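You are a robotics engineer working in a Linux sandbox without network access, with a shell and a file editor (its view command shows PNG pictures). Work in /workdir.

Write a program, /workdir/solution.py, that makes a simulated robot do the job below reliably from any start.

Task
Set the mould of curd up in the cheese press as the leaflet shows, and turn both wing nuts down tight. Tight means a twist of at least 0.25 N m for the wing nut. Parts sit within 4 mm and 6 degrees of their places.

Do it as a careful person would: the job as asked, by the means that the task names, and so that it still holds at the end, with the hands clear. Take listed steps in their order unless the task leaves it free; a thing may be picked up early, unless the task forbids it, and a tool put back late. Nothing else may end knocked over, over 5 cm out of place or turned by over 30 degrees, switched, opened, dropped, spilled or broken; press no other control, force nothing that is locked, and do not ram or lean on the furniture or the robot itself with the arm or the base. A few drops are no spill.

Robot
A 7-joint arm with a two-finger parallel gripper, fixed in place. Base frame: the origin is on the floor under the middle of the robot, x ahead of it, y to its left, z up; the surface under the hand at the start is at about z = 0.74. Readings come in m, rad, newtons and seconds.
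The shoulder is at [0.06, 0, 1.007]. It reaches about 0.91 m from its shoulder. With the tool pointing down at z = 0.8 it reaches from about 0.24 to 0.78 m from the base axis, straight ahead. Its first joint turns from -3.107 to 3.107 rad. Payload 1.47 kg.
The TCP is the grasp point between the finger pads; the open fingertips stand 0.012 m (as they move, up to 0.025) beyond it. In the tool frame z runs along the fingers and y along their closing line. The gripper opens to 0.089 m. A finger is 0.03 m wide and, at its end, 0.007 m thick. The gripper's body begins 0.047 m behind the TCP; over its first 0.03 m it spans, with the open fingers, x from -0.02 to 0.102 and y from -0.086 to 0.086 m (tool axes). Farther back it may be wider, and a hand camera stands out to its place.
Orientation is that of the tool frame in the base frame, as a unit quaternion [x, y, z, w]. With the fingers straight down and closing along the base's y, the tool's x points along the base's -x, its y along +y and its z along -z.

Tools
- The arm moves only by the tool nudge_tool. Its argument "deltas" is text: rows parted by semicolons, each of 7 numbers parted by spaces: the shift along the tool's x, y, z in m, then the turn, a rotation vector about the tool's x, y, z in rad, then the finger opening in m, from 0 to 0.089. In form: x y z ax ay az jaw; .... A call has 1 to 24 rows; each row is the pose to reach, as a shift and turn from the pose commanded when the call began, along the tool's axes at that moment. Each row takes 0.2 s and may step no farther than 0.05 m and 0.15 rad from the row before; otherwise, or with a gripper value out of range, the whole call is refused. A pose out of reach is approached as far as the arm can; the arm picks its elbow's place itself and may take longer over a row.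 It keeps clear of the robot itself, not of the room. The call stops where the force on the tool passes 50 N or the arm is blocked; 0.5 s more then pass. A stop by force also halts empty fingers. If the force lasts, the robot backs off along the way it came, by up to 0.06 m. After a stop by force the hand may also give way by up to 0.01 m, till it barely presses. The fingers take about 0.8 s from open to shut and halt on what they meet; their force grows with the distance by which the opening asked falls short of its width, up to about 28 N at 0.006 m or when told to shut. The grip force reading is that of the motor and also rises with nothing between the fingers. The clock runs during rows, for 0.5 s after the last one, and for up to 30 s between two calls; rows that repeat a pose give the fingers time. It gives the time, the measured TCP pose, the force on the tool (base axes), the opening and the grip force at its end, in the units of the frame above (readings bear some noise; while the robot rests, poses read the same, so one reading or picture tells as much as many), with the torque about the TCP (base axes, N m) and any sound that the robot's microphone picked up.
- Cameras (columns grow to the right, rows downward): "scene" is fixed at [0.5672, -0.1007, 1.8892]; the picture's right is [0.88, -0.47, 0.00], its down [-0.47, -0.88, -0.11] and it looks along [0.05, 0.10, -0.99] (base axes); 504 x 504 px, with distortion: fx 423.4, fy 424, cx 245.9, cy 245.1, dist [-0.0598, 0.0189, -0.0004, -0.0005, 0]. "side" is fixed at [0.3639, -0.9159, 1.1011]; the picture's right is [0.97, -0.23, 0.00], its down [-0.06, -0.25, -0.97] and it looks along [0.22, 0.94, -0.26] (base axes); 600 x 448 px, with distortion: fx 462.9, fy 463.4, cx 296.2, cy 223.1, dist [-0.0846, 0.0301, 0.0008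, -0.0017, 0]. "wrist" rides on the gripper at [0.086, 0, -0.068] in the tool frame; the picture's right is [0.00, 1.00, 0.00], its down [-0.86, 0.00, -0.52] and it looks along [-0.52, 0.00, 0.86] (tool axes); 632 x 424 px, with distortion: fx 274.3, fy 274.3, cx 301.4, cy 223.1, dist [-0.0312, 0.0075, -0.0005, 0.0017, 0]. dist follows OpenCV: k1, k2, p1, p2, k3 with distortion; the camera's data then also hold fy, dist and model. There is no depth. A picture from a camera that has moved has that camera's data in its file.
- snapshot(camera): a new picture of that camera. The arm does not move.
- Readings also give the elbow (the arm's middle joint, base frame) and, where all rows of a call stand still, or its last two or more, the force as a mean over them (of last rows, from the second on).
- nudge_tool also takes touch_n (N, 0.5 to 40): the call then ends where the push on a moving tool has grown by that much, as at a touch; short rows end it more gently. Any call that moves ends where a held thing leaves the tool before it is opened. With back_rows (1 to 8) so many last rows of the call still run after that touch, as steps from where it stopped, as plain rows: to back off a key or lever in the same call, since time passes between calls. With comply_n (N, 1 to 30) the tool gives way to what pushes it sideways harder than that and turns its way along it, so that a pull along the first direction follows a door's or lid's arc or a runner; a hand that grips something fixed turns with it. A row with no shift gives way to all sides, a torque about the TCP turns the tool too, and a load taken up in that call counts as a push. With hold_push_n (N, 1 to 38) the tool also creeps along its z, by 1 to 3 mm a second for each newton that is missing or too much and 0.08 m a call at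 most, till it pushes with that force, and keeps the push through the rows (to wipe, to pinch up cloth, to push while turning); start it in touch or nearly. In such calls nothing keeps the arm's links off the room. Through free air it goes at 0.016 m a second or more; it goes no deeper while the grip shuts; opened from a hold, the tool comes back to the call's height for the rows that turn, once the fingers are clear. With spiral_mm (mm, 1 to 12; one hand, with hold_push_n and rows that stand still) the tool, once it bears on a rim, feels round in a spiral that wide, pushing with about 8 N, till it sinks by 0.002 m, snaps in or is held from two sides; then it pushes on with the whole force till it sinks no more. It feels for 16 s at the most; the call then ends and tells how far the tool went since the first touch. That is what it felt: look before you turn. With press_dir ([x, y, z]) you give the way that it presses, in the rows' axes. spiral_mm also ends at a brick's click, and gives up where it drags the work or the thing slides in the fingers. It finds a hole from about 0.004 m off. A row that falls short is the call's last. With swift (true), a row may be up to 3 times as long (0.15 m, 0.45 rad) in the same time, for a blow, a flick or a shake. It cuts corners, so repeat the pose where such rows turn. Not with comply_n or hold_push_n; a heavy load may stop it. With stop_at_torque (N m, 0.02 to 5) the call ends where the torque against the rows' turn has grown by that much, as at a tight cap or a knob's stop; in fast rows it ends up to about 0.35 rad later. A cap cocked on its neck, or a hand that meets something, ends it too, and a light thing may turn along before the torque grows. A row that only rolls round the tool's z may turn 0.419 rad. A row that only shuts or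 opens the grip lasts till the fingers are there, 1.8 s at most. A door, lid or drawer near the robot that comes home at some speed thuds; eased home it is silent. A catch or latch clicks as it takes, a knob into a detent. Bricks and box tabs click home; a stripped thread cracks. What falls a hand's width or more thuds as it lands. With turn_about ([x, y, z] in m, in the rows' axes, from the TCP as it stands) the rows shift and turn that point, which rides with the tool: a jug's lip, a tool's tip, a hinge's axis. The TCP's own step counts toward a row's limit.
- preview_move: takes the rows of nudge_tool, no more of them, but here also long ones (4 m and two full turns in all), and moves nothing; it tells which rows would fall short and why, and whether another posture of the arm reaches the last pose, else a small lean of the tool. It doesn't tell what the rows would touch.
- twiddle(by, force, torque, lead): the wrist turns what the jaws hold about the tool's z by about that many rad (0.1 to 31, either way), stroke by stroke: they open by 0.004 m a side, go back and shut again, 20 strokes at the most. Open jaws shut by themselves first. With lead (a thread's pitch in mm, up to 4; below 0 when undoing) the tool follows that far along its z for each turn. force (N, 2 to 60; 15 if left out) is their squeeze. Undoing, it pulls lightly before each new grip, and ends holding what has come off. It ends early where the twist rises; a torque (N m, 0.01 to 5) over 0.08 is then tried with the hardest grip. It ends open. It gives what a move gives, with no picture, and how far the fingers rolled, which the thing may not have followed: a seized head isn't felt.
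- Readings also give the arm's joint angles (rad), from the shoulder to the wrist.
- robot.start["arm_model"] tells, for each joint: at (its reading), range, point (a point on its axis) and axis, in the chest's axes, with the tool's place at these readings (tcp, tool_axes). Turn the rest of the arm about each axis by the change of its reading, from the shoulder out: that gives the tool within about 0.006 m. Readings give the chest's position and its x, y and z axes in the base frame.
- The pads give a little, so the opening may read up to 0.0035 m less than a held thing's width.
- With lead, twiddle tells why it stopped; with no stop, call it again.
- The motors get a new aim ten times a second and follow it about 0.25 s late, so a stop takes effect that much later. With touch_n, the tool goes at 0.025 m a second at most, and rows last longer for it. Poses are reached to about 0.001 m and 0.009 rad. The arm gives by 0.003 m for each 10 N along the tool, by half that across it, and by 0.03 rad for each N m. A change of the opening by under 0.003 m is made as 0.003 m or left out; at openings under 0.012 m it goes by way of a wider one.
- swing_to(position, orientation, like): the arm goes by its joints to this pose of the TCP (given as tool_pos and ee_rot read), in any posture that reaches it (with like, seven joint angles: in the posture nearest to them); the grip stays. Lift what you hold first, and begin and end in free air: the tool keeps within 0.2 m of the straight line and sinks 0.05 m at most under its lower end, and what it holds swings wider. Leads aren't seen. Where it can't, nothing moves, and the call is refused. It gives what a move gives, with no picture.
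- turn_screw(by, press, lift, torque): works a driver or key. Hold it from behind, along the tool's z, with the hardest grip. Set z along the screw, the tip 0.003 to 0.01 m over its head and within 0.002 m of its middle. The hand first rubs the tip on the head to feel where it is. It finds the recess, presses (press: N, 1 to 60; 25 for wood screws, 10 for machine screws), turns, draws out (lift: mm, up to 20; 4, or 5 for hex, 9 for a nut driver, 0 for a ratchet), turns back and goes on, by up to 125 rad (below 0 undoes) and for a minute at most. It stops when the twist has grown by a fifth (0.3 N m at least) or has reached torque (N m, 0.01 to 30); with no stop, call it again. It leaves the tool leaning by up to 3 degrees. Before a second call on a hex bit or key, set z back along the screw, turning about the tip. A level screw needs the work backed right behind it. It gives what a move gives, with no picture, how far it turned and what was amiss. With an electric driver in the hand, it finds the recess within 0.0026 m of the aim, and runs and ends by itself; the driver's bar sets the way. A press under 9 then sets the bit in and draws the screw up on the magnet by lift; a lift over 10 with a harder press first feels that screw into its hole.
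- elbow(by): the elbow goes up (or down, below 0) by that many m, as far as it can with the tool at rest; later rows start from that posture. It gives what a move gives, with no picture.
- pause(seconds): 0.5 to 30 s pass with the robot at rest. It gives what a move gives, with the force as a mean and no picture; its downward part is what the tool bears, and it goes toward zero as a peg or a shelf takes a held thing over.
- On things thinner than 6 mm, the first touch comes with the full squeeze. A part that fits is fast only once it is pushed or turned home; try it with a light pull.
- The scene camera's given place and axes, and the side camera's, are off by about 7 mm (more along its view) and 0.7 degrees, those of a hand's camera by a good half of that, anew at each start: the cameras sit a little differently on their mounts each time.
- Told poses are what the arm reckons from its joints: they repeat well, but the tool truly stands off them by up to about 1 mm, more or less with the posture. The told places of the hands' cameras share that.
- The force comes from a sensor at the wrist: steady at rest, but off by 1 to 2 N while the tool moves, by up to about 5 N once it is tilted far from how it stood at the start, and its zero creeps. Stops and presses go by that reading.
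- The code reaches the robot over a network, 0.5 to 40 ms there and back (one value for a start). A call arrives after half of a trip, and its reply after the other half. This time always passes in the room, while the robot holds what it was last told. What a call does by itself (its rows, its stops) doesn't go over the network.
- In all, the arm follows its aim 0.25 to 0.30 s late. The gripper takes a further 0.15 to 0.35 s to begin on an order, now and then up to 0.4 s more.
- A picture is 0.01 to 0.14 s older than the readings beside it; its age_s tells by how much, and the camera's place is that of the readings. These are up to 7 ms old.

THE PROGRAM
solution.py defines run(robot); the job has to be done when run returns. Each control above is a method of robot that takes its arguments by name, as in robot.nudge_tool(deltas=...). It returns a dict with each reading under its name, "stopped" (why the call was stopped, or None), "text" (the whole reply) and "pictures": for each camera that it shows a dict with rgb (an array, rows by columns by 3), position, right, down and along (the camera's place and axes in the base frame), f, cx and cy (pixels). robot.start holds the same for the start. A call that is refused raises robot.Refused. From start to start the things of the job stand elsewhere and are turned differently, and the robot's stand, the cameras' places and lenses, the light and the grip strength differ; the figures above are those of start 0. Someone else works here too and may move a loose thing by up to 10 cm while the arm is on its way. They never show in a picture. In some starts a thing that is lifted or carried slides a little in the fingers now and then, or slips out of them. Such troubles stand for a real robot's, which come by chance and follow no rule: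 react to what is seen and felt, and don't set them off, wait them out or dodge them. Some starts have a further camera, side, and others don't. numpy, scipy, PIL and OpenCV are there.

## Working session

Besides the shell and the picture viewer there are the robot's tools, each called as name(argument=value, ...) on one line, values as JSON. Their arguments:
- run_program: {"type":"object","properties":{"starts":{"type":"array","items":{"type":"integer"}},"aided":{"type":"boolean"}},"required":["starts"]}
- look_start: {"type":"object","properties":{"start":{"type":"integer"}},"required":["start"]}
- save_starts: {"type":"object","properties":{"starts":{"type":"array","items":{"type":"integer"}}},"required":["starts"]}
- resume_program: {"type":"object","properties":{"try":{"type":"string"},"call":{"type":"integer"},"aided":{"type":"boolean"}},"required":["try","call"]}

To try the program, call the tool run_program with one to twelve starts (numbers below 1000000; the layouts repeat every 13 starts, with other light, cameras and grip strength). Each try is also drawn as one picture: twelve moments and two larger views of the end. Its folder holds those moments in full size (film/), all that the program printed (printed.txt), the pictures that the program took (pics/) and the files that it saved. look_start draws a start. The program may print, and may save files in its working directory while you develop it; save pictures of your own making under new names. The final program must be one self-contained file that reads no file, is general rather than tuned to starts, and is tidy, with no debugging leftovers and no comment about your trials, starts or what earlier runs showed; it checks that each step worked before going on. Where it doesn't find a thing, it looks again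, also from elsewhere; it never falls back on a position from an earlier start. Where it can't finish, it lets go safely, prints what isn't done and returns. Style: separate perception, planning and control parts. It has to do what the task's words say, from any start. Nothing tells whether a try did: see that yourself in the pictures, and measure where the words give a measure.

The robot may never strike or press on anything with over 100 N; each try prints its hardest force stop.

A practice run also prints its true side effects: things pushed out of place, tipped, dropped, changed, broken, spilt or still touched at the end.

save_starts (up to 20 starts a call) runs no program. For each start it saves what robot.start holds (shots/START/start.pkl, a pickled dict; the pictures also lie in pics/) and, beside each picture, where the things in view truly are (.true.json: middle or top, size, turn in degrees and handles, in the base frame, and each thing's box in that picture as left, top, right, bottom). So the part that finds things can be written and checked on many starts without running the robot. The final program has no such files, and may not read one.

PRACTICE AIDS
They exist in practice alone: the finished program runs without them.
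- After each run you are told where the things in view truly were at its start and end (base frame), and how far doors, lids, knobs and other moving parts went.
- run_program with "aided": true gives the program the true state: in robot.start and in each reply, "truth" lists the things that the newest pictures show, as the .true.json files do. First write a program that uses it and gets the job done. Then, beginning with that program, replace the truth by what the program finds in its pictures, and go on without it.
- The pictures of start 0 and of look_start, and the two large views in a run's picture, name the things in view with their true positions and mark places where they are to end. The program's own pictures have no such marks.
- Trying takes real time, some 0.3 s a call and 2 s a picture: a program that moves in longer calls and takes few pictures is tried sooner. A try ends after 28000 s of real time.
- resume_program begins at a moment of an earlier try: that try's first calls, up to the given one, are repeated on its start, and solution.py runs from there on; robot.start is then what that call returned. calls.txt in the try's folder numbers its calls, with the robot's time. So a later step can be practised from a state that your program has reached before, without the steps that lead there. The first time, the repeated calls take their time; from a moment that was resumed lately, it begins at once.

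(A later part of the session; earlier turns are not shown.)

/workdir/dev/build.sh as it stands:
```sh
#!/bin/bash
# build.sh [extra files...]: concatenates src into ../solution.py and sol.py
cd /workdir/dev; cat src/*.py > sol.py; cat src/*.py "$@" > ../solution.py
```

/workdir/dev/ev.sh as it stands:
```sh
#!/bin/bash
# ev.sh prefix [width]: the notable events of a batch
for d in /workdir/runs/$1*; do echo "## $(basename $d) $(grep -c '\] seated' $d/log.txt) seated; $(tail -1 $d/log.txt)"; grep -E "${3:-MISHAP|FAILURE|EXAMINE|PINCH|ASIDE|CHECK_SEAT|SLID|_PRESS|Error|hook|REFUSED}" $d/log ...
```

run_program(starts=[53,54,55,56,57,58,59,60,61,62,63,64], aided=true)

```text
start 53: the program ran to its end; ended at 928 s after 482 calls; force stops 0; side effects: none; picture: runs/034_start53/film.png
truly, at the start (base frame, m): cheese press base middle [0.665, 0.02, 0.864], turned -106.0 degrees; whey cup middle [0.48, 0.068, 0.757], turned -106.0 degrees; whey tray middle [0.773, 0.236, 0.749], turned -66.0 degrees; cheese mould middle [0.677, 0.391, 0.776], turned -78.0 degrees; mould follower middle [0.485, 0.297, 0.758], turned -93.0 degrees; pusher block middle [0.474, 0.383, 0.764], turned -79.0 degrees; press bar middle [0.4, -0.103, 0.748], turned -111.0 degrees; press spring middle [0.735, -0.162, 0.768], turned -98.0 degrees; thrust washer middle [0.69, -0.181, 0.752], turned -98.0 degrees; press bar middle [0.493, -0.202, 0.748], turned -88.0 degrees; press spring middle [0.727, -0.216, 0.768], turned -98.0 degrees; thrust washer middle [0.681, -0.24, 0.752], turned -98.0 degrees; wing nut middle [0.719, -0.301, 0.761], turned -98.0 degrees; wing nut middle [0.67, -0.329, 0.761], turned -98.0 degrees
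truly, at the end (base frame, m): cheese press base middle [0.664, 0.021, 0.864], turned -106.0 degrees; whey cup middle [0.609, 0.037, 0.772], turned -137.0 degrees; whey tray middle [0.679, 0.016, 0.801], turned -106.0 degrees; cheese mould middle [0.69, 0.012, 0.832], turned -154.0 degrees; mould follower middle [0.691, 0.012, 0.856], turned -124.0 degrees; pusher block middle [0.691, 0.012, 0.873], turned -80.0 degrees; press bar middle [0.693, 0.012, 0.961], turned -106.0 degrees; press spring middle [0.713, 0.09, 0.934], turned -115.0 degrees; thrust washer middle [0.715, 0.091, 0.973], turned -69.0 degrees; press bar middle [0.692, 0.012, 0.905], turned 74.0 degrees; press spring middle [0.668, -0.068, 0.933], turned -84.0 degrees; thrust washer middle [0.67, -0.066, 0.973], turned -72.0 degrees; wing nut middle [0.715, 0.091, 0.991], turned 112.0 degrees; wing nut middle [0.67, -0.066, 0.99], turned -43.0 degrees
The press is set up, and its wing nuts stand a twist of 0.47 and 0.49 N m.

start 54: the program ran to its end; ended at 1000 s after 535 calls; force stops 0; side effects: none; picture: runs/034_start54/film.png
truly, at the start (base frame, m): cheese press base middle [0.62, 0.09, 0.864], turned -74.0 degrees; whey cup middle [0.43, 0.242, 0.757], turned -81.0 degrees; whey tray middle [0.649, 0.316, 0.749], turned -80.0 degrees; cheese mould middle [0.681, 0.477, 0.776], turned -117.0 degrees; mould follower middle [0.408, 0.335, 0.758], turned -69.0 degrees; pusher block middle [0.447, 0.494, 0.764], turned -96.0 degrees; press bar middle [0.485, -0.178, 0.748], turned -100.0 degrees; press spring middle [0.707, -0.093, 0.768], turned -85.0 degrees; thrust washer middle [0.667, -0.121, 0.752], turned -85.0 degrees; press bar middle [0.58, -0.17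, 0.748], turned -85.0 degrees; press spring middle [0.712, -0.147, 0.768], turned -85.0 degrees; thrust washer middle [0.672, -0.181, 0.752], turned -85.0 degrees; wing nut middle [0.723, -0.232, 0.761], turned -85.0 degrees; wing nut middle [0.681, -0.271, 0.761], turned -85.0 degrees
truly, at the end (base frame, m): cheese press base middle [0.62, 0.09, 0.864], turned -74.0 degrees; whey cup middle [0.564, 0.075, 0.772], turned -95.0 degrees; whey tray middle [0.635, 0.094, 0.801], turned -74.0 degrees; cheese mould middle [0.648, 0.098, 0.832], turned -151.0 degrees; mould follower middle [0.647, 0.099, 0.856], turned -161.0 degrees; pusher block middle [0.647, 0.099, 0.873], turned 176.0 degrees; press bar middle [0.65, 0.098, 0.961], turned -74.0 degrees; press spring middle [0.625, 0.179, 0.933], turned -69.0 degrees; thrust washer middle [0.627, 0.177, 0.973], turned -117.0 degrees; press bar middle [0.649, 0.099, 0.905], turned -74.0 degrees; press spring middle [0.671, 0.021, 0.933], turned -70.0 degrees; thrust washer middle [0.672, 0.019, 0.973], turned -70.0 degrees; wing nut middle [0.626, 0.177, 0.991], turned 91.0 degrees; wing nut middle [0.671, 0.019, 0.991], turned -9.0 degrees
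Trying again: a move did not end as planned (stopped in row 12: the held thing left the tool).
The press is set up, and its wing nuts stand a twist of 0.38 and 0.42 N m.

start 55: the program ran to its end; ended at 1019 s after 513 calls; force stops 0; side effects: none; picture: runs/034_start55/film.png
truly, at the start (base frame, m): cheese press base middle [0.558, 0.1, 0.864], turned -74.0 degrees; whey cup middle [0.392, 0.193, 0.757], turned -89.0 degrees; whey tray middle [0.626, 0.317, 0.749], turned -87.0 degrees; cheese mould middle [0.638, 0.454, 0.776], turned -74.0 degrees; mould follower middle [0.403, 0.359, 0.758], turned -123.0 degrees; pusher block middle [0.539, 0.464, 0.764], turned -74.0 degrees; press bar middle [0.468, -0.149, 0.748], turned -103.0 degrees; press spring middle [0.725, -0.094, 0.768], turned -79.0 degrees; thrust washer middle [0.688, -0.127, 0.752], turned -79.0 degrees; press bar middle [0.596, -0.176, 0.748], turned -96.0 degrees; press spring middle [0.735, -0.148, 0.768], turned -79.0 degrees; thrust washer middle [0.7, -0.186, 0.752], turned -79.0 degrees; wing nut middle [0.756, -0.231, 0.761], turned -79.0 degrees; wing nut middle [0.718, -0.274, 0.761], turned -79.0 degrees; peg board middle [0.723, -0.181, 0.752], turned -79.0 degrees
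truly, at the end (base frame, m): cheese press base middle [0.558, 0.1, 0.864], turned -74.0 degrees; whey cup middle [0.502, 0.085, 0.772], turned -104.0 degrees; whey tray middle [0.573, 0.105, 0.801], turned -74.0 degrees; cheese mould middle [0.586, 0.109, 0.831], turned -118.0 degrees; mould follower middle [0.587, 0.109, 0.855], turned -153.0 degrees; pusher block middle [0.587, 0.11, 0.873], turned -163.0 degrees; press bar middle [0.587, 0.109, 0.905], turned -74.0 degrees; press spring middle [0.565, 0.188, 0.934], turned -49.0 degrees; thrust washer middle [0.565, 0.188, 0.973], turned -34.0 degrees; press bar middle [0.587, 0.109, 0.961], turned -74.0 degrees; press spring middle [0.609, 0.03, 0.933], turned -63.0 degrees; thrust washer middle [0.61, 0.03, 0.973], turned -63.0 degrees; wing nut middle [0.564, 0.187, 0.991], turned 19.0 degrees; wing nut middle [0.609, 0.029, 0.99], turned -124.0 degrees
Trying again: the follower was not between the fingers.
The press is set up, and its wing nuts stand a twist of 0.51 and 0.50 N m.

start 56: the program ran to its end; ended at 971 s after 522 calls; force stops 0; side effects: none; picture: runs/034_start56/film.png
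truly, at the start (base frame, m): cheese press base middle [0.634, -0.018, 0.864], turned -102.0 degrees; whey cup middle [0.475, 0.073, 0.757], turned -128.0 degrees; whey tray middle [0.719, 0.187, 0.749], turned -85.0 degrees; cheese mould middle [0.703, 0.343, 0.776], turned -71.0 degrees; mould follower middle [0.463, 0.18, 0.758], turned -96.0 degrees; pusher block middle [0.558, 0.397, 0.764], turned -91.0 degrees; press bar middle [0.436, -0.218, 0.748], turned -95.0 degrees; press spring middle [0.726, -0.23, 0.768], turned -121.0 degrees; thrust washer middle [0.677, -0.23, 0.752], turned -121.0 degrees; press bar middle [0.533, -0.266, 0.748], turned -95.0 degrees; press spring middle [0.698, -0.277, 0.768], turned -121.0 degrees; thrust washer middle [0.646, -0.281, 0.752], turned -121.0 degrees; wing nut middle [0.658, -0.352, 0.761], turned -121.0 degrees; wing nut middle [0.601, -0.359, 0.761], turned -121.0 degrees
truly, at the end (base frame, m): cheese press base middle [0.635, -0.018, 0.864], turned -102.0 degrees; whey cup middle [0.579, -0.007, 0.772], turned -153.0 degrees; whey tray middle [0.65, -0.021, 0.801], turned -102.0 degrees; cheese mould middle [0.663, -0.023, 0.831], turned -84.0 degrees; mould follower middle [0.664, -0.023, 0.855], turned -78.0 degrees; pusher block middle [0.665, -0.023, 0.873], turned -88.0 degrees; press bar middle [0.664, -0.024, 0.961], turned 78.0 degrees; press spring middle [0.681, 0.055, 0.933], turned -103.0 degrees; thrust washer middle [0.681, 0.055, 0.973], turned -103.0 degrees; press bar middle [0.664, -0.024, 0.905], turned 77.0 degrees; press spring middle [0.647, -0.104, 0.934], turned -103.0 degrees; thrust washer middle [0.645, -0.105, 0.974], turned -104.0 degrees; wing nut middle [0.682, 0.055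, 0.99], turned 105.0 degrees; wing nut middle [0.646, -0.105, 0.991], turned 69.0 degrees
The press is set up, and its wing nuts stand a twist of 0.37 and 0.41 N m.

start 57: the program ran to its end; ended at 905 s after 457 calls; force stops 0; side effects: none; picture: runs/034_start57/film.png
truly, at the start (base frame, m): cheese press base middle [0.554, 0.201, 0.864], turned -91.0 degrees; whey cup middle [0.488, 0.393, 0.757], turned -73.0 degrees; whey tray middle [0.601, 0.446, 0.749], turned -77.0 degrees; cheese mould middle [0.617, 0.576, 0.776], turned -71.0 degrees; mould follower middle [0.387, 0.365, 0.758], turned -52.0 degrees; pusher block middle [0.46, 0.563, 0.764], turned -77.0 degrees; press bar middle [0.533, -0.098, 0.748], turned -46.0 degrees; press spring middle [0.732, 0.05, 0.768], turned -83.0 degrees; thrust washer middle [0.693, 0.02, 0.752], turned -83.0 degrees; press bar middle [0.63, -0.054, 0.748], turned -74.0 degrees; press spring middle [0.739, -0.005, 0.768], turned -83.0 degrees; thrust washer middle [0.701, -0.039, 0.752], turned -83.0 degrees; wing nut middle [0.753, -0.088, 0.761], turned -83.0 degrees; wing nut middle [0.713, -0.129, 0.761], turned -83.0 degrees
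truly, at the end (base frame, m): cheese press base middle [0.554, 0.201, 0.864], turned -91.0 degrees; whey cup middle [0.497, 0.201, 0.772], turned -119.0 degrees; whey tray middle [0.571, 0.2, 0.801], turned -91.0 degrees; cheese mould middle [0.585, 0.2, 0.832], turned -117.0 degrees; mould follower middle [0.585, 0.201, 0.855], turned -83.0 degrees; pusher block middle [0.585, 0.201, 0.873], turned -77.0 degrees; press bar middle [0.585, 0.201, 0.961], turned 89.0 degrees; press spring middle [0.585, 0.283, 0.934], turned -70.0 degrees; thrust washer middle [0.585, 0.282, 0.973], turned -55.0 degrees; press bar middle [0.585, 0.201, 0.905], turned 89.0 degrees; press spring middle [0.584, 0.119, 0.933], turned -69.0 degrees; thrust washer middle [0.582, 0.118, 0.973], turned -69.0 degrees; wing nut middle [0.585, 0.282, 0.991], turned 118.0 degrees; wing nut middle [0.582, 0.118, 0.99], turned -31.0 degrees
The press is set up, and its wing nuts stand a twist of 0.51 and 0.47 N m.

start 58: the program ran to its end; ended at 883 s after 453 calls; force stops 0; side effects: none; picture: runs/034_start58/film.png
truly, at the start (base frame, m): cheese press base middle [0.573, 0.094, 0.864], turned -86.0 degrees; whey cup middle [0.524, 0.247, 0.757], turned -101.0 degrees; whey tray middle [0.677, 0.327, 0.749], turned -93.0 degrees; cheese mould middle [0.644, 0.451, 0.776], turned -87.0 degrees; mould follower middle [0.398, 0.275, 0.758], turned -105.0 degrees; pusher block middle [0.529, 0.509, 0.764], turned -59.0 degrees; press bar middle [0.441, -0.144, 0.748], turned -96.0 degrees; press spring middle [0.723, -0.078, 0.768], turned -91.0 degrees; thrust washer middle [0.681, -0.103, 0.752], turned -91.0 degrees; press bar middle [0.548, -0.169,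 0.748], turned -68.0 degrees; press spring middle [0.723, -0.133, 0.768], turned -91.0 degrees; thrust washer middle [0.68, -0.163, 0.752], turned -91.0 degrees; wing nut middle [0.726, -0.218, 0.761], turned -91.0 degrees; wing nut middle [0.68, -0.253, 0.761], turned -91.0 degrees; peg board middle [0.704, -0.163, 0.752], turned -91.0 degrees; leaflet middle [0.905, -0.173, 0.873], turned -76.0 degrees
truly, at the end (base frame, m): cheese press base middle [0.573, 0.094, 0.864], turned -86.0 degrees; whey cup middle [0.515, 0.09, 0.772], turned -128.0 degrees; whey tray middle [0.589, 0.095, 0.801], turned -86.0 degrees; cheese mould middle [0.602, 0.097, 0.832], turned -144.0 degrees; mould follower middle [0.602, 0.097, 0.855], turned -176.0 degrees; pusher block middle [0.603, 0.097, 0.873], turned -40.0 degrees; press bar middle [0.603, 0.095, 0.961], turned 94.0 degrees; press spring middle [0.598, 0.177, 0.934], turned -86.0 degrees; thrust washer middle [0.598, 0.178, 0.973], turned -57.0 degrees; press bar middle [0.603, 0.096, 0.905], turned 94.0 degrees; press spring middle [0.608, 0.015, 0.933], turned -72.0 degrees; thrust washer middle [0.609, 0.014, 0.973], turned -72.0 degrees; wing nut middle [0.597, 0.178, 0.991], turned 114.0 degrees; wing nut middle [0.608, 0.014, 0.99], turned -45.0 degrees
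The press is set up, and its wing nuts stand a twist of 0.42 and 0.41 N m.

start 59: the program ran to its end; ended at 995 s after 518 calls; force stops 0; side effects: none; picture: runs/034_start59/film.png
truly, at the start (base frame, m): cheese press base middle [0.579, -0.053, 0.864], turned -103.0 degrees; whey cup middle [0.43, 0.064, 0.757], turned -113.0 degrees; whey tray middle [0.728, 0.147, 0.749], turned -121.0 degrees; cheese mould middle [0.773, 0.31, 0.776], turned -106.0 degrees; mould follower middle [0.576, 0.236, 0.758], turned -91.0 degrees; pusher block middle [0.477, 0.262, 0.764], turned -75.0 degrees; press bar middle [0.352, -0.221, 0.748], turned -65.0 degrees; press spring middle [0.668, -0.274, 0.768], turned -100.0 degrees; thrust washer middle [0.622, -0.291, 0.752], turned -100.0 degrees; press bar middle [0.52, -0.327, 0.748], turned -89.0 degrees; press spring middle [0.659, -0.328, 0.768], turned -100.0 degrees; thrust washer middle [0.612, -0.35, 0.752], turned -100.0 degrees; wing nut middle [0.648, -0.412, 0.761], turned -100.0 degrees; wing nut middle [0.598, -0.439, 0.761], turned -100.0 degrees; peg board middle [0.636, -0.354, 0.752], turned -100.0 degrees
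truly, at the end (base frame, m): cheese press base middle [0.58, -0.052, 0.864], turned -103.0 degrees; whey cup middle [0.523, -0.039, 0.772], turned -142.0 degrees; whey tray middle [0.595, -0.055, 0.801], turned -103.0 degrees; cheese mould middle [0.608, -0.057, 0.832], turned -149.0 degrees; mould follower middle [0.608, -0.057, 0.856], turned -119.0 degrees; pusher block middle [0.608, -0.058, 0.873], turned -56.0 degrees; press bar middle [0.609, -0.059, 0.961], turned 77.0 degrees; press spring middle [0.625, 0.022, 0.934], turned -67.0 degrees; thrust washer middle [0.628, 0.022, 0.973], turned -62.0 degrees; press bar middle [0.609, -0.058, 0.905], turned 77.0 degrees; press spring middle [0.591, -0.138, 0.933], turned -82.0 degrees; thrust washer middle [0.591, -0.139, 0.973], turned -80.0 degrees; wing nut middle [0.627, 0.021, 0.991], turned 78.0 degrees; wing nut middle [0.591, -0.138, 0.991], turned -1.0 degrees
Trying again: a move did not end as planned (stopped in row 24: the held thing left the tool).
The press is set up, and its wing nuts stand a twist of 0.45 and 0.35 N m.

start 60: the program ran to its end; ended at 951 s after 489 calls; force stops 0; side effects: none; picture: runs/034_start60/film.png
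truly, at the start (base frame, m): cheese press base middle [0.591, -0.042, 0.864], turned -101.0 degrees; whey cup middle [0.428, 0.111, 0.757], turned -70.0 degrees; whey tray middle [0.814, 0.101, 0.749], turned -135.0 degrees; cheese mould middle [0.72, 0.27, 0.776], turned -95.0 degrees; mould follower middle [0.659, 0.15, 0.758], turned -98.0 degrees; pusher block middle [0.494, 0.368, 0.764], turned -129.0 degrees; press bar middle [0.377, -0.165, 0.748], turned -70.0 degrees; press spring middle [0.651, -0.241, 0.768], turned -101.0 degrees; thrust washer middle [0.605, -0.258, 0.752], turned -101.0 degrees; press bar middle [0.477, -0.302, 0.748], turned -105.0 degrees; press spring middle [0.641, -0.295, 0.768], turned -101.0 degrees; thrust washer middle [0.594, -0.317, 0.752], turned -101.0 degrees; wing nut middle [0.628, -0.38, 0.761], turned -101.0 degrees; wing nut middle [0.577, -0.405, 0.761], turned -101.0 degrees; peg board middle [0.617, -0.321, 0.752], turned -101.0 degrees
truly, at the end (base frame, m): cheese press base middle [0.59, -0.042, 0.864], turned -101.0 degrees; whey cup middle [0.534, -0.032, 0.772], turned -96.0 degrees; whey tray middle [0.607, -0.045, 0.801], turned -101.0 degrees; cheese mould middle [0.621, -0.047, 0.832], turned -151.0 degrees; mould follower middle [0.621, -0.047, 0.856], turned -123.0 degrees; pusher block middle [0.621, -0.048, 0.873], turned -124.0 degrees; press bar middle [0.62, -0.047, 0.961], turned 80.0 degrees; press spring middle [0.635, 0.032, 0.933], turned -98.0 degrees; thrust washer middle [0.635, 0.033, 0.973], turned -68.0 degrees; press bar middle [0.62, -0.048, 0.905], turned 79.0 degrees; press spring middle [0.607, -0.127, 0.933], turned -88.0 degrees; thrust washer middle [0.604, -0.128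, 0.973], turned -82.0 degrees; wing nut middle [0.635, 0.033, 0.991], turned 10.0 degrees; wing nut middle [0.605, -0.128, 0.991], turned 54.0 degrees
Trying again: the fingers met something at the press bar.
The press is set up, and its wing nuts stand a twist of 0.41 and 0.53 N m.

start 61: the program ran to its end; ended at 944 s after 493 calls; force stops 0; side effects: none; picture: runs/034_start61/film.png
truly, at the start (base frame, m): cheese press base middle [0.646, 0.079, 0.864], turned -85.0 degrees; whey cup middle [0.509, 0.227, 0.757], turned -77.0 degrees; whey tray middle [0.702, 0.282, 0.749], turned -72.0 degrees; cheese mould middle [0.643, 0.434, 0.776], turned -102.0 degrees; mould follower middle [0.456, 0.382, 0.758], turned -115.0 degrees; pusher block middle [0.487, 0.494, 0.764], turned -49.0 degrees; press bar middle [0.503, -0.183, 0.748], turned -101.0 degrees; press spring middle [0.718, -0.108, 0.768], turned -96.0 degrees; thrust washer middle [0.674, -0.129, 0.752], turned -96.0 degrees; press bar middle [0.589, -0.171, 0.748], turned -86.0 degrees; press spring middle [0.712, -0.163, 0.768], turned -96.0 degrees; thrust washer middle [0.667, -0.188, 0.752], turned -96.0 degrees; wing nut middle [0.707, -0.248, 0.761], turned -96.0 degrees; wing nut middle [0.658, -0.278, 0.761], turned -96.0 degrees; peg board middle [0.691, -0.191, 0.752], turned -96.0 degrees
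truly, at the end (base frame, m): cheese press base middle [0.646, 0.08, 0.864], turned -85.0 degrees; whey cup middle [0.589, 0.074, 0.772], turned -101.0 degrees; whey tray middle [0.662, 0.082, 0.801], turned -84.0 degrees; cheese mould middle [0.676, 0.083, 0.832], turned -112.0 degrees; mould follower middle [0.676, 0.083, 0.855], turned -155.0 degrees; pusher block middle [0.677, 0.083, 0.873], turned -28.0 degrees; press bar middle [0.676, 0.083, 0.961], turned 96.0 degrees; press spring middle [0.667, 0.164, 0.933], turned -76.0 degrees; thrust washer middle [0.667, 0.164, 0.973], turned -60.0 degrees; press bar middle [0.677, 0.083, 0.905], turned 95.0 degrees; press spring middle [0.685, 0.001, 0.933], turned -75.0 degrees; thrust washer middle [0.683, 0.001, 0.973], turned -82.0 degrees; wing nut middle [0.668, 0.164, 0.991], turned -1.0 degrees; wing nut middle [0.684, 0.001, 0.991], turned 58.0 degrees
The press is set up, and its wing nuts stand a twist of 0.35 and 0.40 N m.

start 62: the program ran to its end; ended at 898 s after 453 calls; force stops 0; side effects: none; picture: runs/034_start62/film.png
truly, at the start (base frame, m): cheese press base middle [0.631, -0.013, 0.864], turned -113.0 degrees; whey cup middle [0.576, 0.173, 0.757], turned -117.0 degrees; whey tray middle [0.723, 0.188, 0.749], turned -89.0 degrees; cheese mould middle [0.804, 0.322, 0.776], turned -119.0 degrees; mould follower middle [0.594, 0.291, 0.758], turned -77.0 degrees; pusher block middle [0.649, 0.393, 0.764], turned -96.0 degrees; press bar middle [0.419, -0.154, 0.748], turned -118.0 degrees; press spring middle [0.689, -0.243, 0.768], turned -101.0 degrees; thrust washer middle [0.643, -0.26, 0.752], turned -101.0 degrees; press bar middle [0.509, -0.285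, 0.748], turned -105.0 degrees; press spring middle [0.678, -0.297, 0.768], turned -101.0 degrees; thrust washer middle [0.631, -0.318, 0.752], turned -101.0 degrees; wing nut middle [0.665, -0.381, 0.761], turned -101.0 degrees; wing nut middle [0.614, -0.407, 0.761], turned -101.0 degrees; peg board middle [0.654, -0.323, 0.752], turned -101.0 degrees
truly, at the end (base frame, m): cheese press base middle [0.631, -0.013, 0.864], turned -113.0 degrees; whey cup middle [0.579, 0.01, 0.772], turned -155.0 degrees; whey tray middle [0.646, -0.019, 0.801], turned -113.0 degrees; cheese mould middle [0.659, -0.025, 0.831], turned 174.0 degrees; mould follower middle [0.659, -0.024, 0.855], turned -115.0 degrees; pusher block middle [0.66, -0.025, 0.873], turned -89.0 degrees; press bar middle [0.659, -0.024, 0.905], turned -113.0 degrees; press spring middle [0.69, 0.051, 0.933], turned -93.0 degrees; thrust washer middle [0.69, 0.051, 0.973], turned -65.0 degrees; press bar middle [0.659, -0.024, 0.961], turned 67.0 degrees; press spring middle [0.628, -0.101, 0.934], turned -18.0 degrees; thrust washer middle [0.626, -0.1, 0.973], turned -81.0 degrees; wing nut middle [0.691, 0.051, 0.99], turned -80.0 degrees; wing nut middle [0.627, -0.1, 0.991], turned 79.0 degrees
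The press is set up, and its wing nuts stand a twist of 0.52 and 0.52 N m.

start 63: the program ran to its end; ended at 895 s after 465 calls; force stops 0; side effects: none; picture: runs/034_start63/film.png
truly, at the start (base frame, m): cheese press base middle [0.644, -0.03, 0.864], turned -112.0 degrees; whey cup middle [0.492, 0.111, 0.757], turned -73.0 degrees; whey tray middle [0.728, 0.178, 0.749], turned -87.0 degrees; cheese mould middle [0.736, 0.315, 0.776], turned -111.0 degrees; mould follower middle [0.559, 0.257, 0.758], turned -96.0 degrees; pusher block middle [0.528, 0.354, 0.764], turned -103.0 degrees; press bar middle [0.452, -0.282, 0.748], turned -80.0 degrees; press spring middle [0.653, -0.223, 0.768], turned -86.0 degrees; thrust washer middle [0.613, -0.251, 0.752], turned -86.0 degrees; press bar middle [0.54, -0.269, 0.748], turned -98.0 degrees; press spring middle [0.657, -0.278, 0.768], turned -86.0 degrees; thrust washer middle [0.617, -0.311, 0.752], turned -86.0 degrees; wing nut middle [0.667, -0.363, 0.761], turned -86.0 degrees; wing nut middle [0.625, -0.401, 0.761], turned -86.0 degrees
truly, at the end (base frame, m): cheese press base middle [0.644, -0.03, 0.864], turned -112.0 degrees; whey cup middle [0.59, -0.007, 0.772], turned -111.0 degrees; whey tray middle [0.659, -0.035, 0.801], turned -112.0 degrees; cheese mould middle [0.672, -0.041, 0.832], turned -162.0 degrees; mould follower middle [0.672, -0.041, 0.855], turned -133.0 degrees; pusher block middle [0.672, -0.041, 0.873], turned -95.0 degrees; press bar middle [0.672, -0.042, 0.961], turned 68.0 degrees; press spring middle [0.702, 0.035, 0.934], turned -78.0 degrees; thrust washer middle [0.703, 0.034, 0.973], turned -49.0 degrees; press bar middle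 [0.672, -0.041, 0.905], turned 68.0 degrees; press spring middle [0.64, -0.118, 0.933], turned -63.0 degrees; thrust washer middle [0.641, -0.117, 0.973], turned -63.0 degrees; wing nut middle [0.703, 0.035, 0.991], turned 93.0 degrees; wing nut middle [0.64, -0.117, 0.99], turned -50.0 degrees
Trying again: the mould was not between the fingers.
The press is set up, and its wing nuts stand a twist of 0.47 and 0.46 N m.

start 64: the program ran to its end; ended at 963 s after 498 calls; force stops 0; side effects: none; picture: runs/034_start64/film.png
truly, at the start (base frame, m): cheese press base middle [0.671, -0.095, 0.864], turned -105.0 degrees; whey cup middle [0.586, 0.087, 0.757], turned -139.0 degrees; whey tray middle [0.772, 0.094, 0.749], turned -111.0 degrees; cheese mould middle [0.73, 0.244, 0.776], turned -121.0 degrees; mould follower middle [0.475, 0.155, 0.758], turned -99.0 degrees; pusher block middle [0.617, 0.312, 0.764], turned -121.0 degrees; press bar middle [0.339, -0.242, 0.748], turned -105.0 degrees; press spring middle [0.689, -0.33, 0.768], turned -126.0 degrees; thrust washer middle [0.64, -0.325, 0.752], turned -126.0 degrees; press bar middle [0.458, -0.35, 0.748], turned -132.0 degrees; press spring middle [0.656, -0.374, 0.768], turned -126.0 degrees; thrust washer middle [0.605, -0.373, 0.752], turned -126.0 degrees; wing nut middle [0.609, -0.445, 0.761], turned -126.0 degrees; wing nut middle [0.552, -0.447, 0.761], turned -126.0 degrees
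truly, at the end (base frame, m): cheese press base middle [0.671, -0.095, 0.864], turned -105.0 degrees; whey cup middle [0.616, -0.079, 0.772], turned -168.0 degrees; whey tray middle [0.687, -0.099, 0.801], turned -105.0 degrees; cheese mould middle [0.7, -0.102, 0.832], turned 180.0 degrees; mould follower middle [0.701, -0.102, 0.856], turned -113.0 degrees; pusher block middle [0.701, -0.102, 0.873], turned -106.0 degrees; press bar middle [0.7, -0.102, 0.961], turned -105.0 degrees; press spring middle [0.72, -0.022, 0.933], turned -96.0 degrees; thrust washer middle [0.72, -0.022, 0.973], turned -96.0 degrees; press bar middle [0.7, -0.102, 0.905], turned 76.0 degrees; press spring middle [0.679, -0.182, 0.933], turned -111.0 degrees; thrust washer middle [0.679, -0.182, 0.973], turned -112.0 degrees; wing nut middle [0.721, -0.023, 0.991], turned 13.0 degrees; wing nut middle [0.679, -0.181, 0.991], turned 42.0 degrees
Trying again: the whey tray was not between the fingers.
The press is set up, and its wing nuts stand a twist of 0.38 and 0.45 N m.
```

```bash
cd /workdir/dev && ./build.sh && wc /workdir/solution.py && grep -n -i "truth\|open(\|pickle\|dbg\|debug\|imwrite\|\.save" /workdir/solution.py | head; diff -r src src_ctx8b && echo same
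```

```text
  2286  13032 112326 /workdir/solution.py
# Notes (dev)
Leaflet order: base; cup in recess; tray on plinth (spout over cup); mould between lugs; follower; block over knob; bar; 2 springs; bar; 2 washers; 2 wing nuts.
Robot = xArm7 + xArm gripper. j7 dead zone when camera points toward the robot (j7=+-pi); j4 stretch at 0.40; j6=0 wrist singular.
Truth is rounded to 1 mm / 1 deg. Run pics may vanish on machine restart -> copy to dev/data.
same
```

```bash
cd /workdir/dev && ./ev.sh 034 | head -120
```

```text
## 034_start53 11 seated; [482] cpu 40 real 1451
## 034_start54 11 seated; [535] cpu 59 real 1458
[85] SLID mould [-1.8 -0.2 1.8] [0.1 0.9 0. ] 0.44 0.45 0.26 0.29 0.26 err[-0.4 0.5 -0.8] TILT 2
[111] SLID follower [ 0.3 -0.2 8. ] [ 0. -0.3 0. ] 0.68 0.68 0.63 0.62 0.62 err[-0. 0.1 -0.4]
[254] MISHAP a move did not end as planned ( 12: the held thing left the tool) 
[263] CHECK_SEAT washer False
[271] EXAMINE pic 61 fallen False lean 0 [627.2 243.7 743.1] err[-1.8 0.7 -0.9] 1.00 0.89 0.98 4s
[271] PINCH washer ('tilt -28 roll 1.2 bend 1.3 spare 48', 0.03, [-0.44, 1.78], ([10. , 0. , 23.3])) 0.5s
[284] ASIDE ('tilt -25 roll 0.0 bend 1.5 spare 43', ([537.4, 311.8, 769.4]), 3) 0.2s
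[297] EXAMINE pic 68 fallen False lean 0 [536.6 311.5 743.1] err[-1.4 0.5 -0.9] 0.82 0.91 0.96 2s
[534] CHECK_SEAT whey cup True
## 034_start55 11 seated; [513] cpu 53 real 1603
[103] MISHAP the follower was not between the fingers 
[116] EXAMINE pic 27 fallen False lean 0 [476.3 367.3 757.8] err[ 0.3 0.3 -0.2] 0.92 0.95 0.88 4s
## 034_start56 11 seated; [522] cpu 41 real 1689
## 034_start57 11 seated; [457] cpu 40 real 1332
## 034_start58 11 seated; [453] cpu 41 real 1382
[76] SLID mould [ 0.1 0.7 -0.2] [-0. -0.1 -0. ] 0.41 0.43 0.22 0.18 0.17 err[ 0.1 -0.1 -0.3] TILT 1
## 034_start59 11 seated; [518] cpu 54 real 1485
[149] MISHAP a move did not end as planned ( 24: the held thing left the tool) 
[160] EXAMINE pic 38 fallen False lean 0 [ 544.5 -255.9 748. ] err[-0.5 0.1 0. ] yaw -0.4 1.00 1.00 1.00 3s
[517] CHECK_SEAT whey cup True
## 034_start60 11 seated; [489] cpu 50 real 1414
[144] MISHAP the fingers met something at the press bar 
[155] EXAMINE pic 36 fallen False lean 0 [ 336.6 -129.2 748. ] err[-0.4 -0.2 0. ] yaw -0.3 1.00 0.76 0.91 3s
[224] SLID spring [-3.6 0.1 6.8] [-0. -0.1 -0. ] 0.54 0.54 0.35 0.36 0.35 err[-1. -0.6 -7.9]
## 034_start61 11 seated; [493] cpu 41 real 1487
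## 034_start62 11 seated; [453] cpu 40 real 1369
[201] SLID spring [-4.5 0.2 11.4] [-0. 0.2 -0. ] 0.49 0.50 0.52 0.52 0.52 err[ -0.7 0.6 -12.3]
[224] SLID press bar [ 0.2 -0.3 -0. ] [-0. -0.1 -0. ] 0.19 0.13 0.17 0.12 0.15 err[0.2 0.7 0.4] yaw -0.2
## 034_start63 11 seated; [465] cpu 50 real 1367
[66] MISHAP the mould was not between the fingers 
[75] EXAMINE pic 22 fallen False lean 0 [804.9 369.8 776.2] err[ 1. -0.2 0.2] 0.94 0.93 0.83 3s
## 034_start64 11 seated; [498] cpu 61 real 1442
[47] MISHAP the whey tray was not between the fingers 
[58] EXAMINE pic 17 fallen False lean 0 [855.6 32.1 748.7] err[ 0.5 0.8 -0.3] yaw -0.1 1.00 1.00 0.96 4s
[88] CHECK_SEAT whey tray True
[497] CHECK_SEAT whey cup True
```

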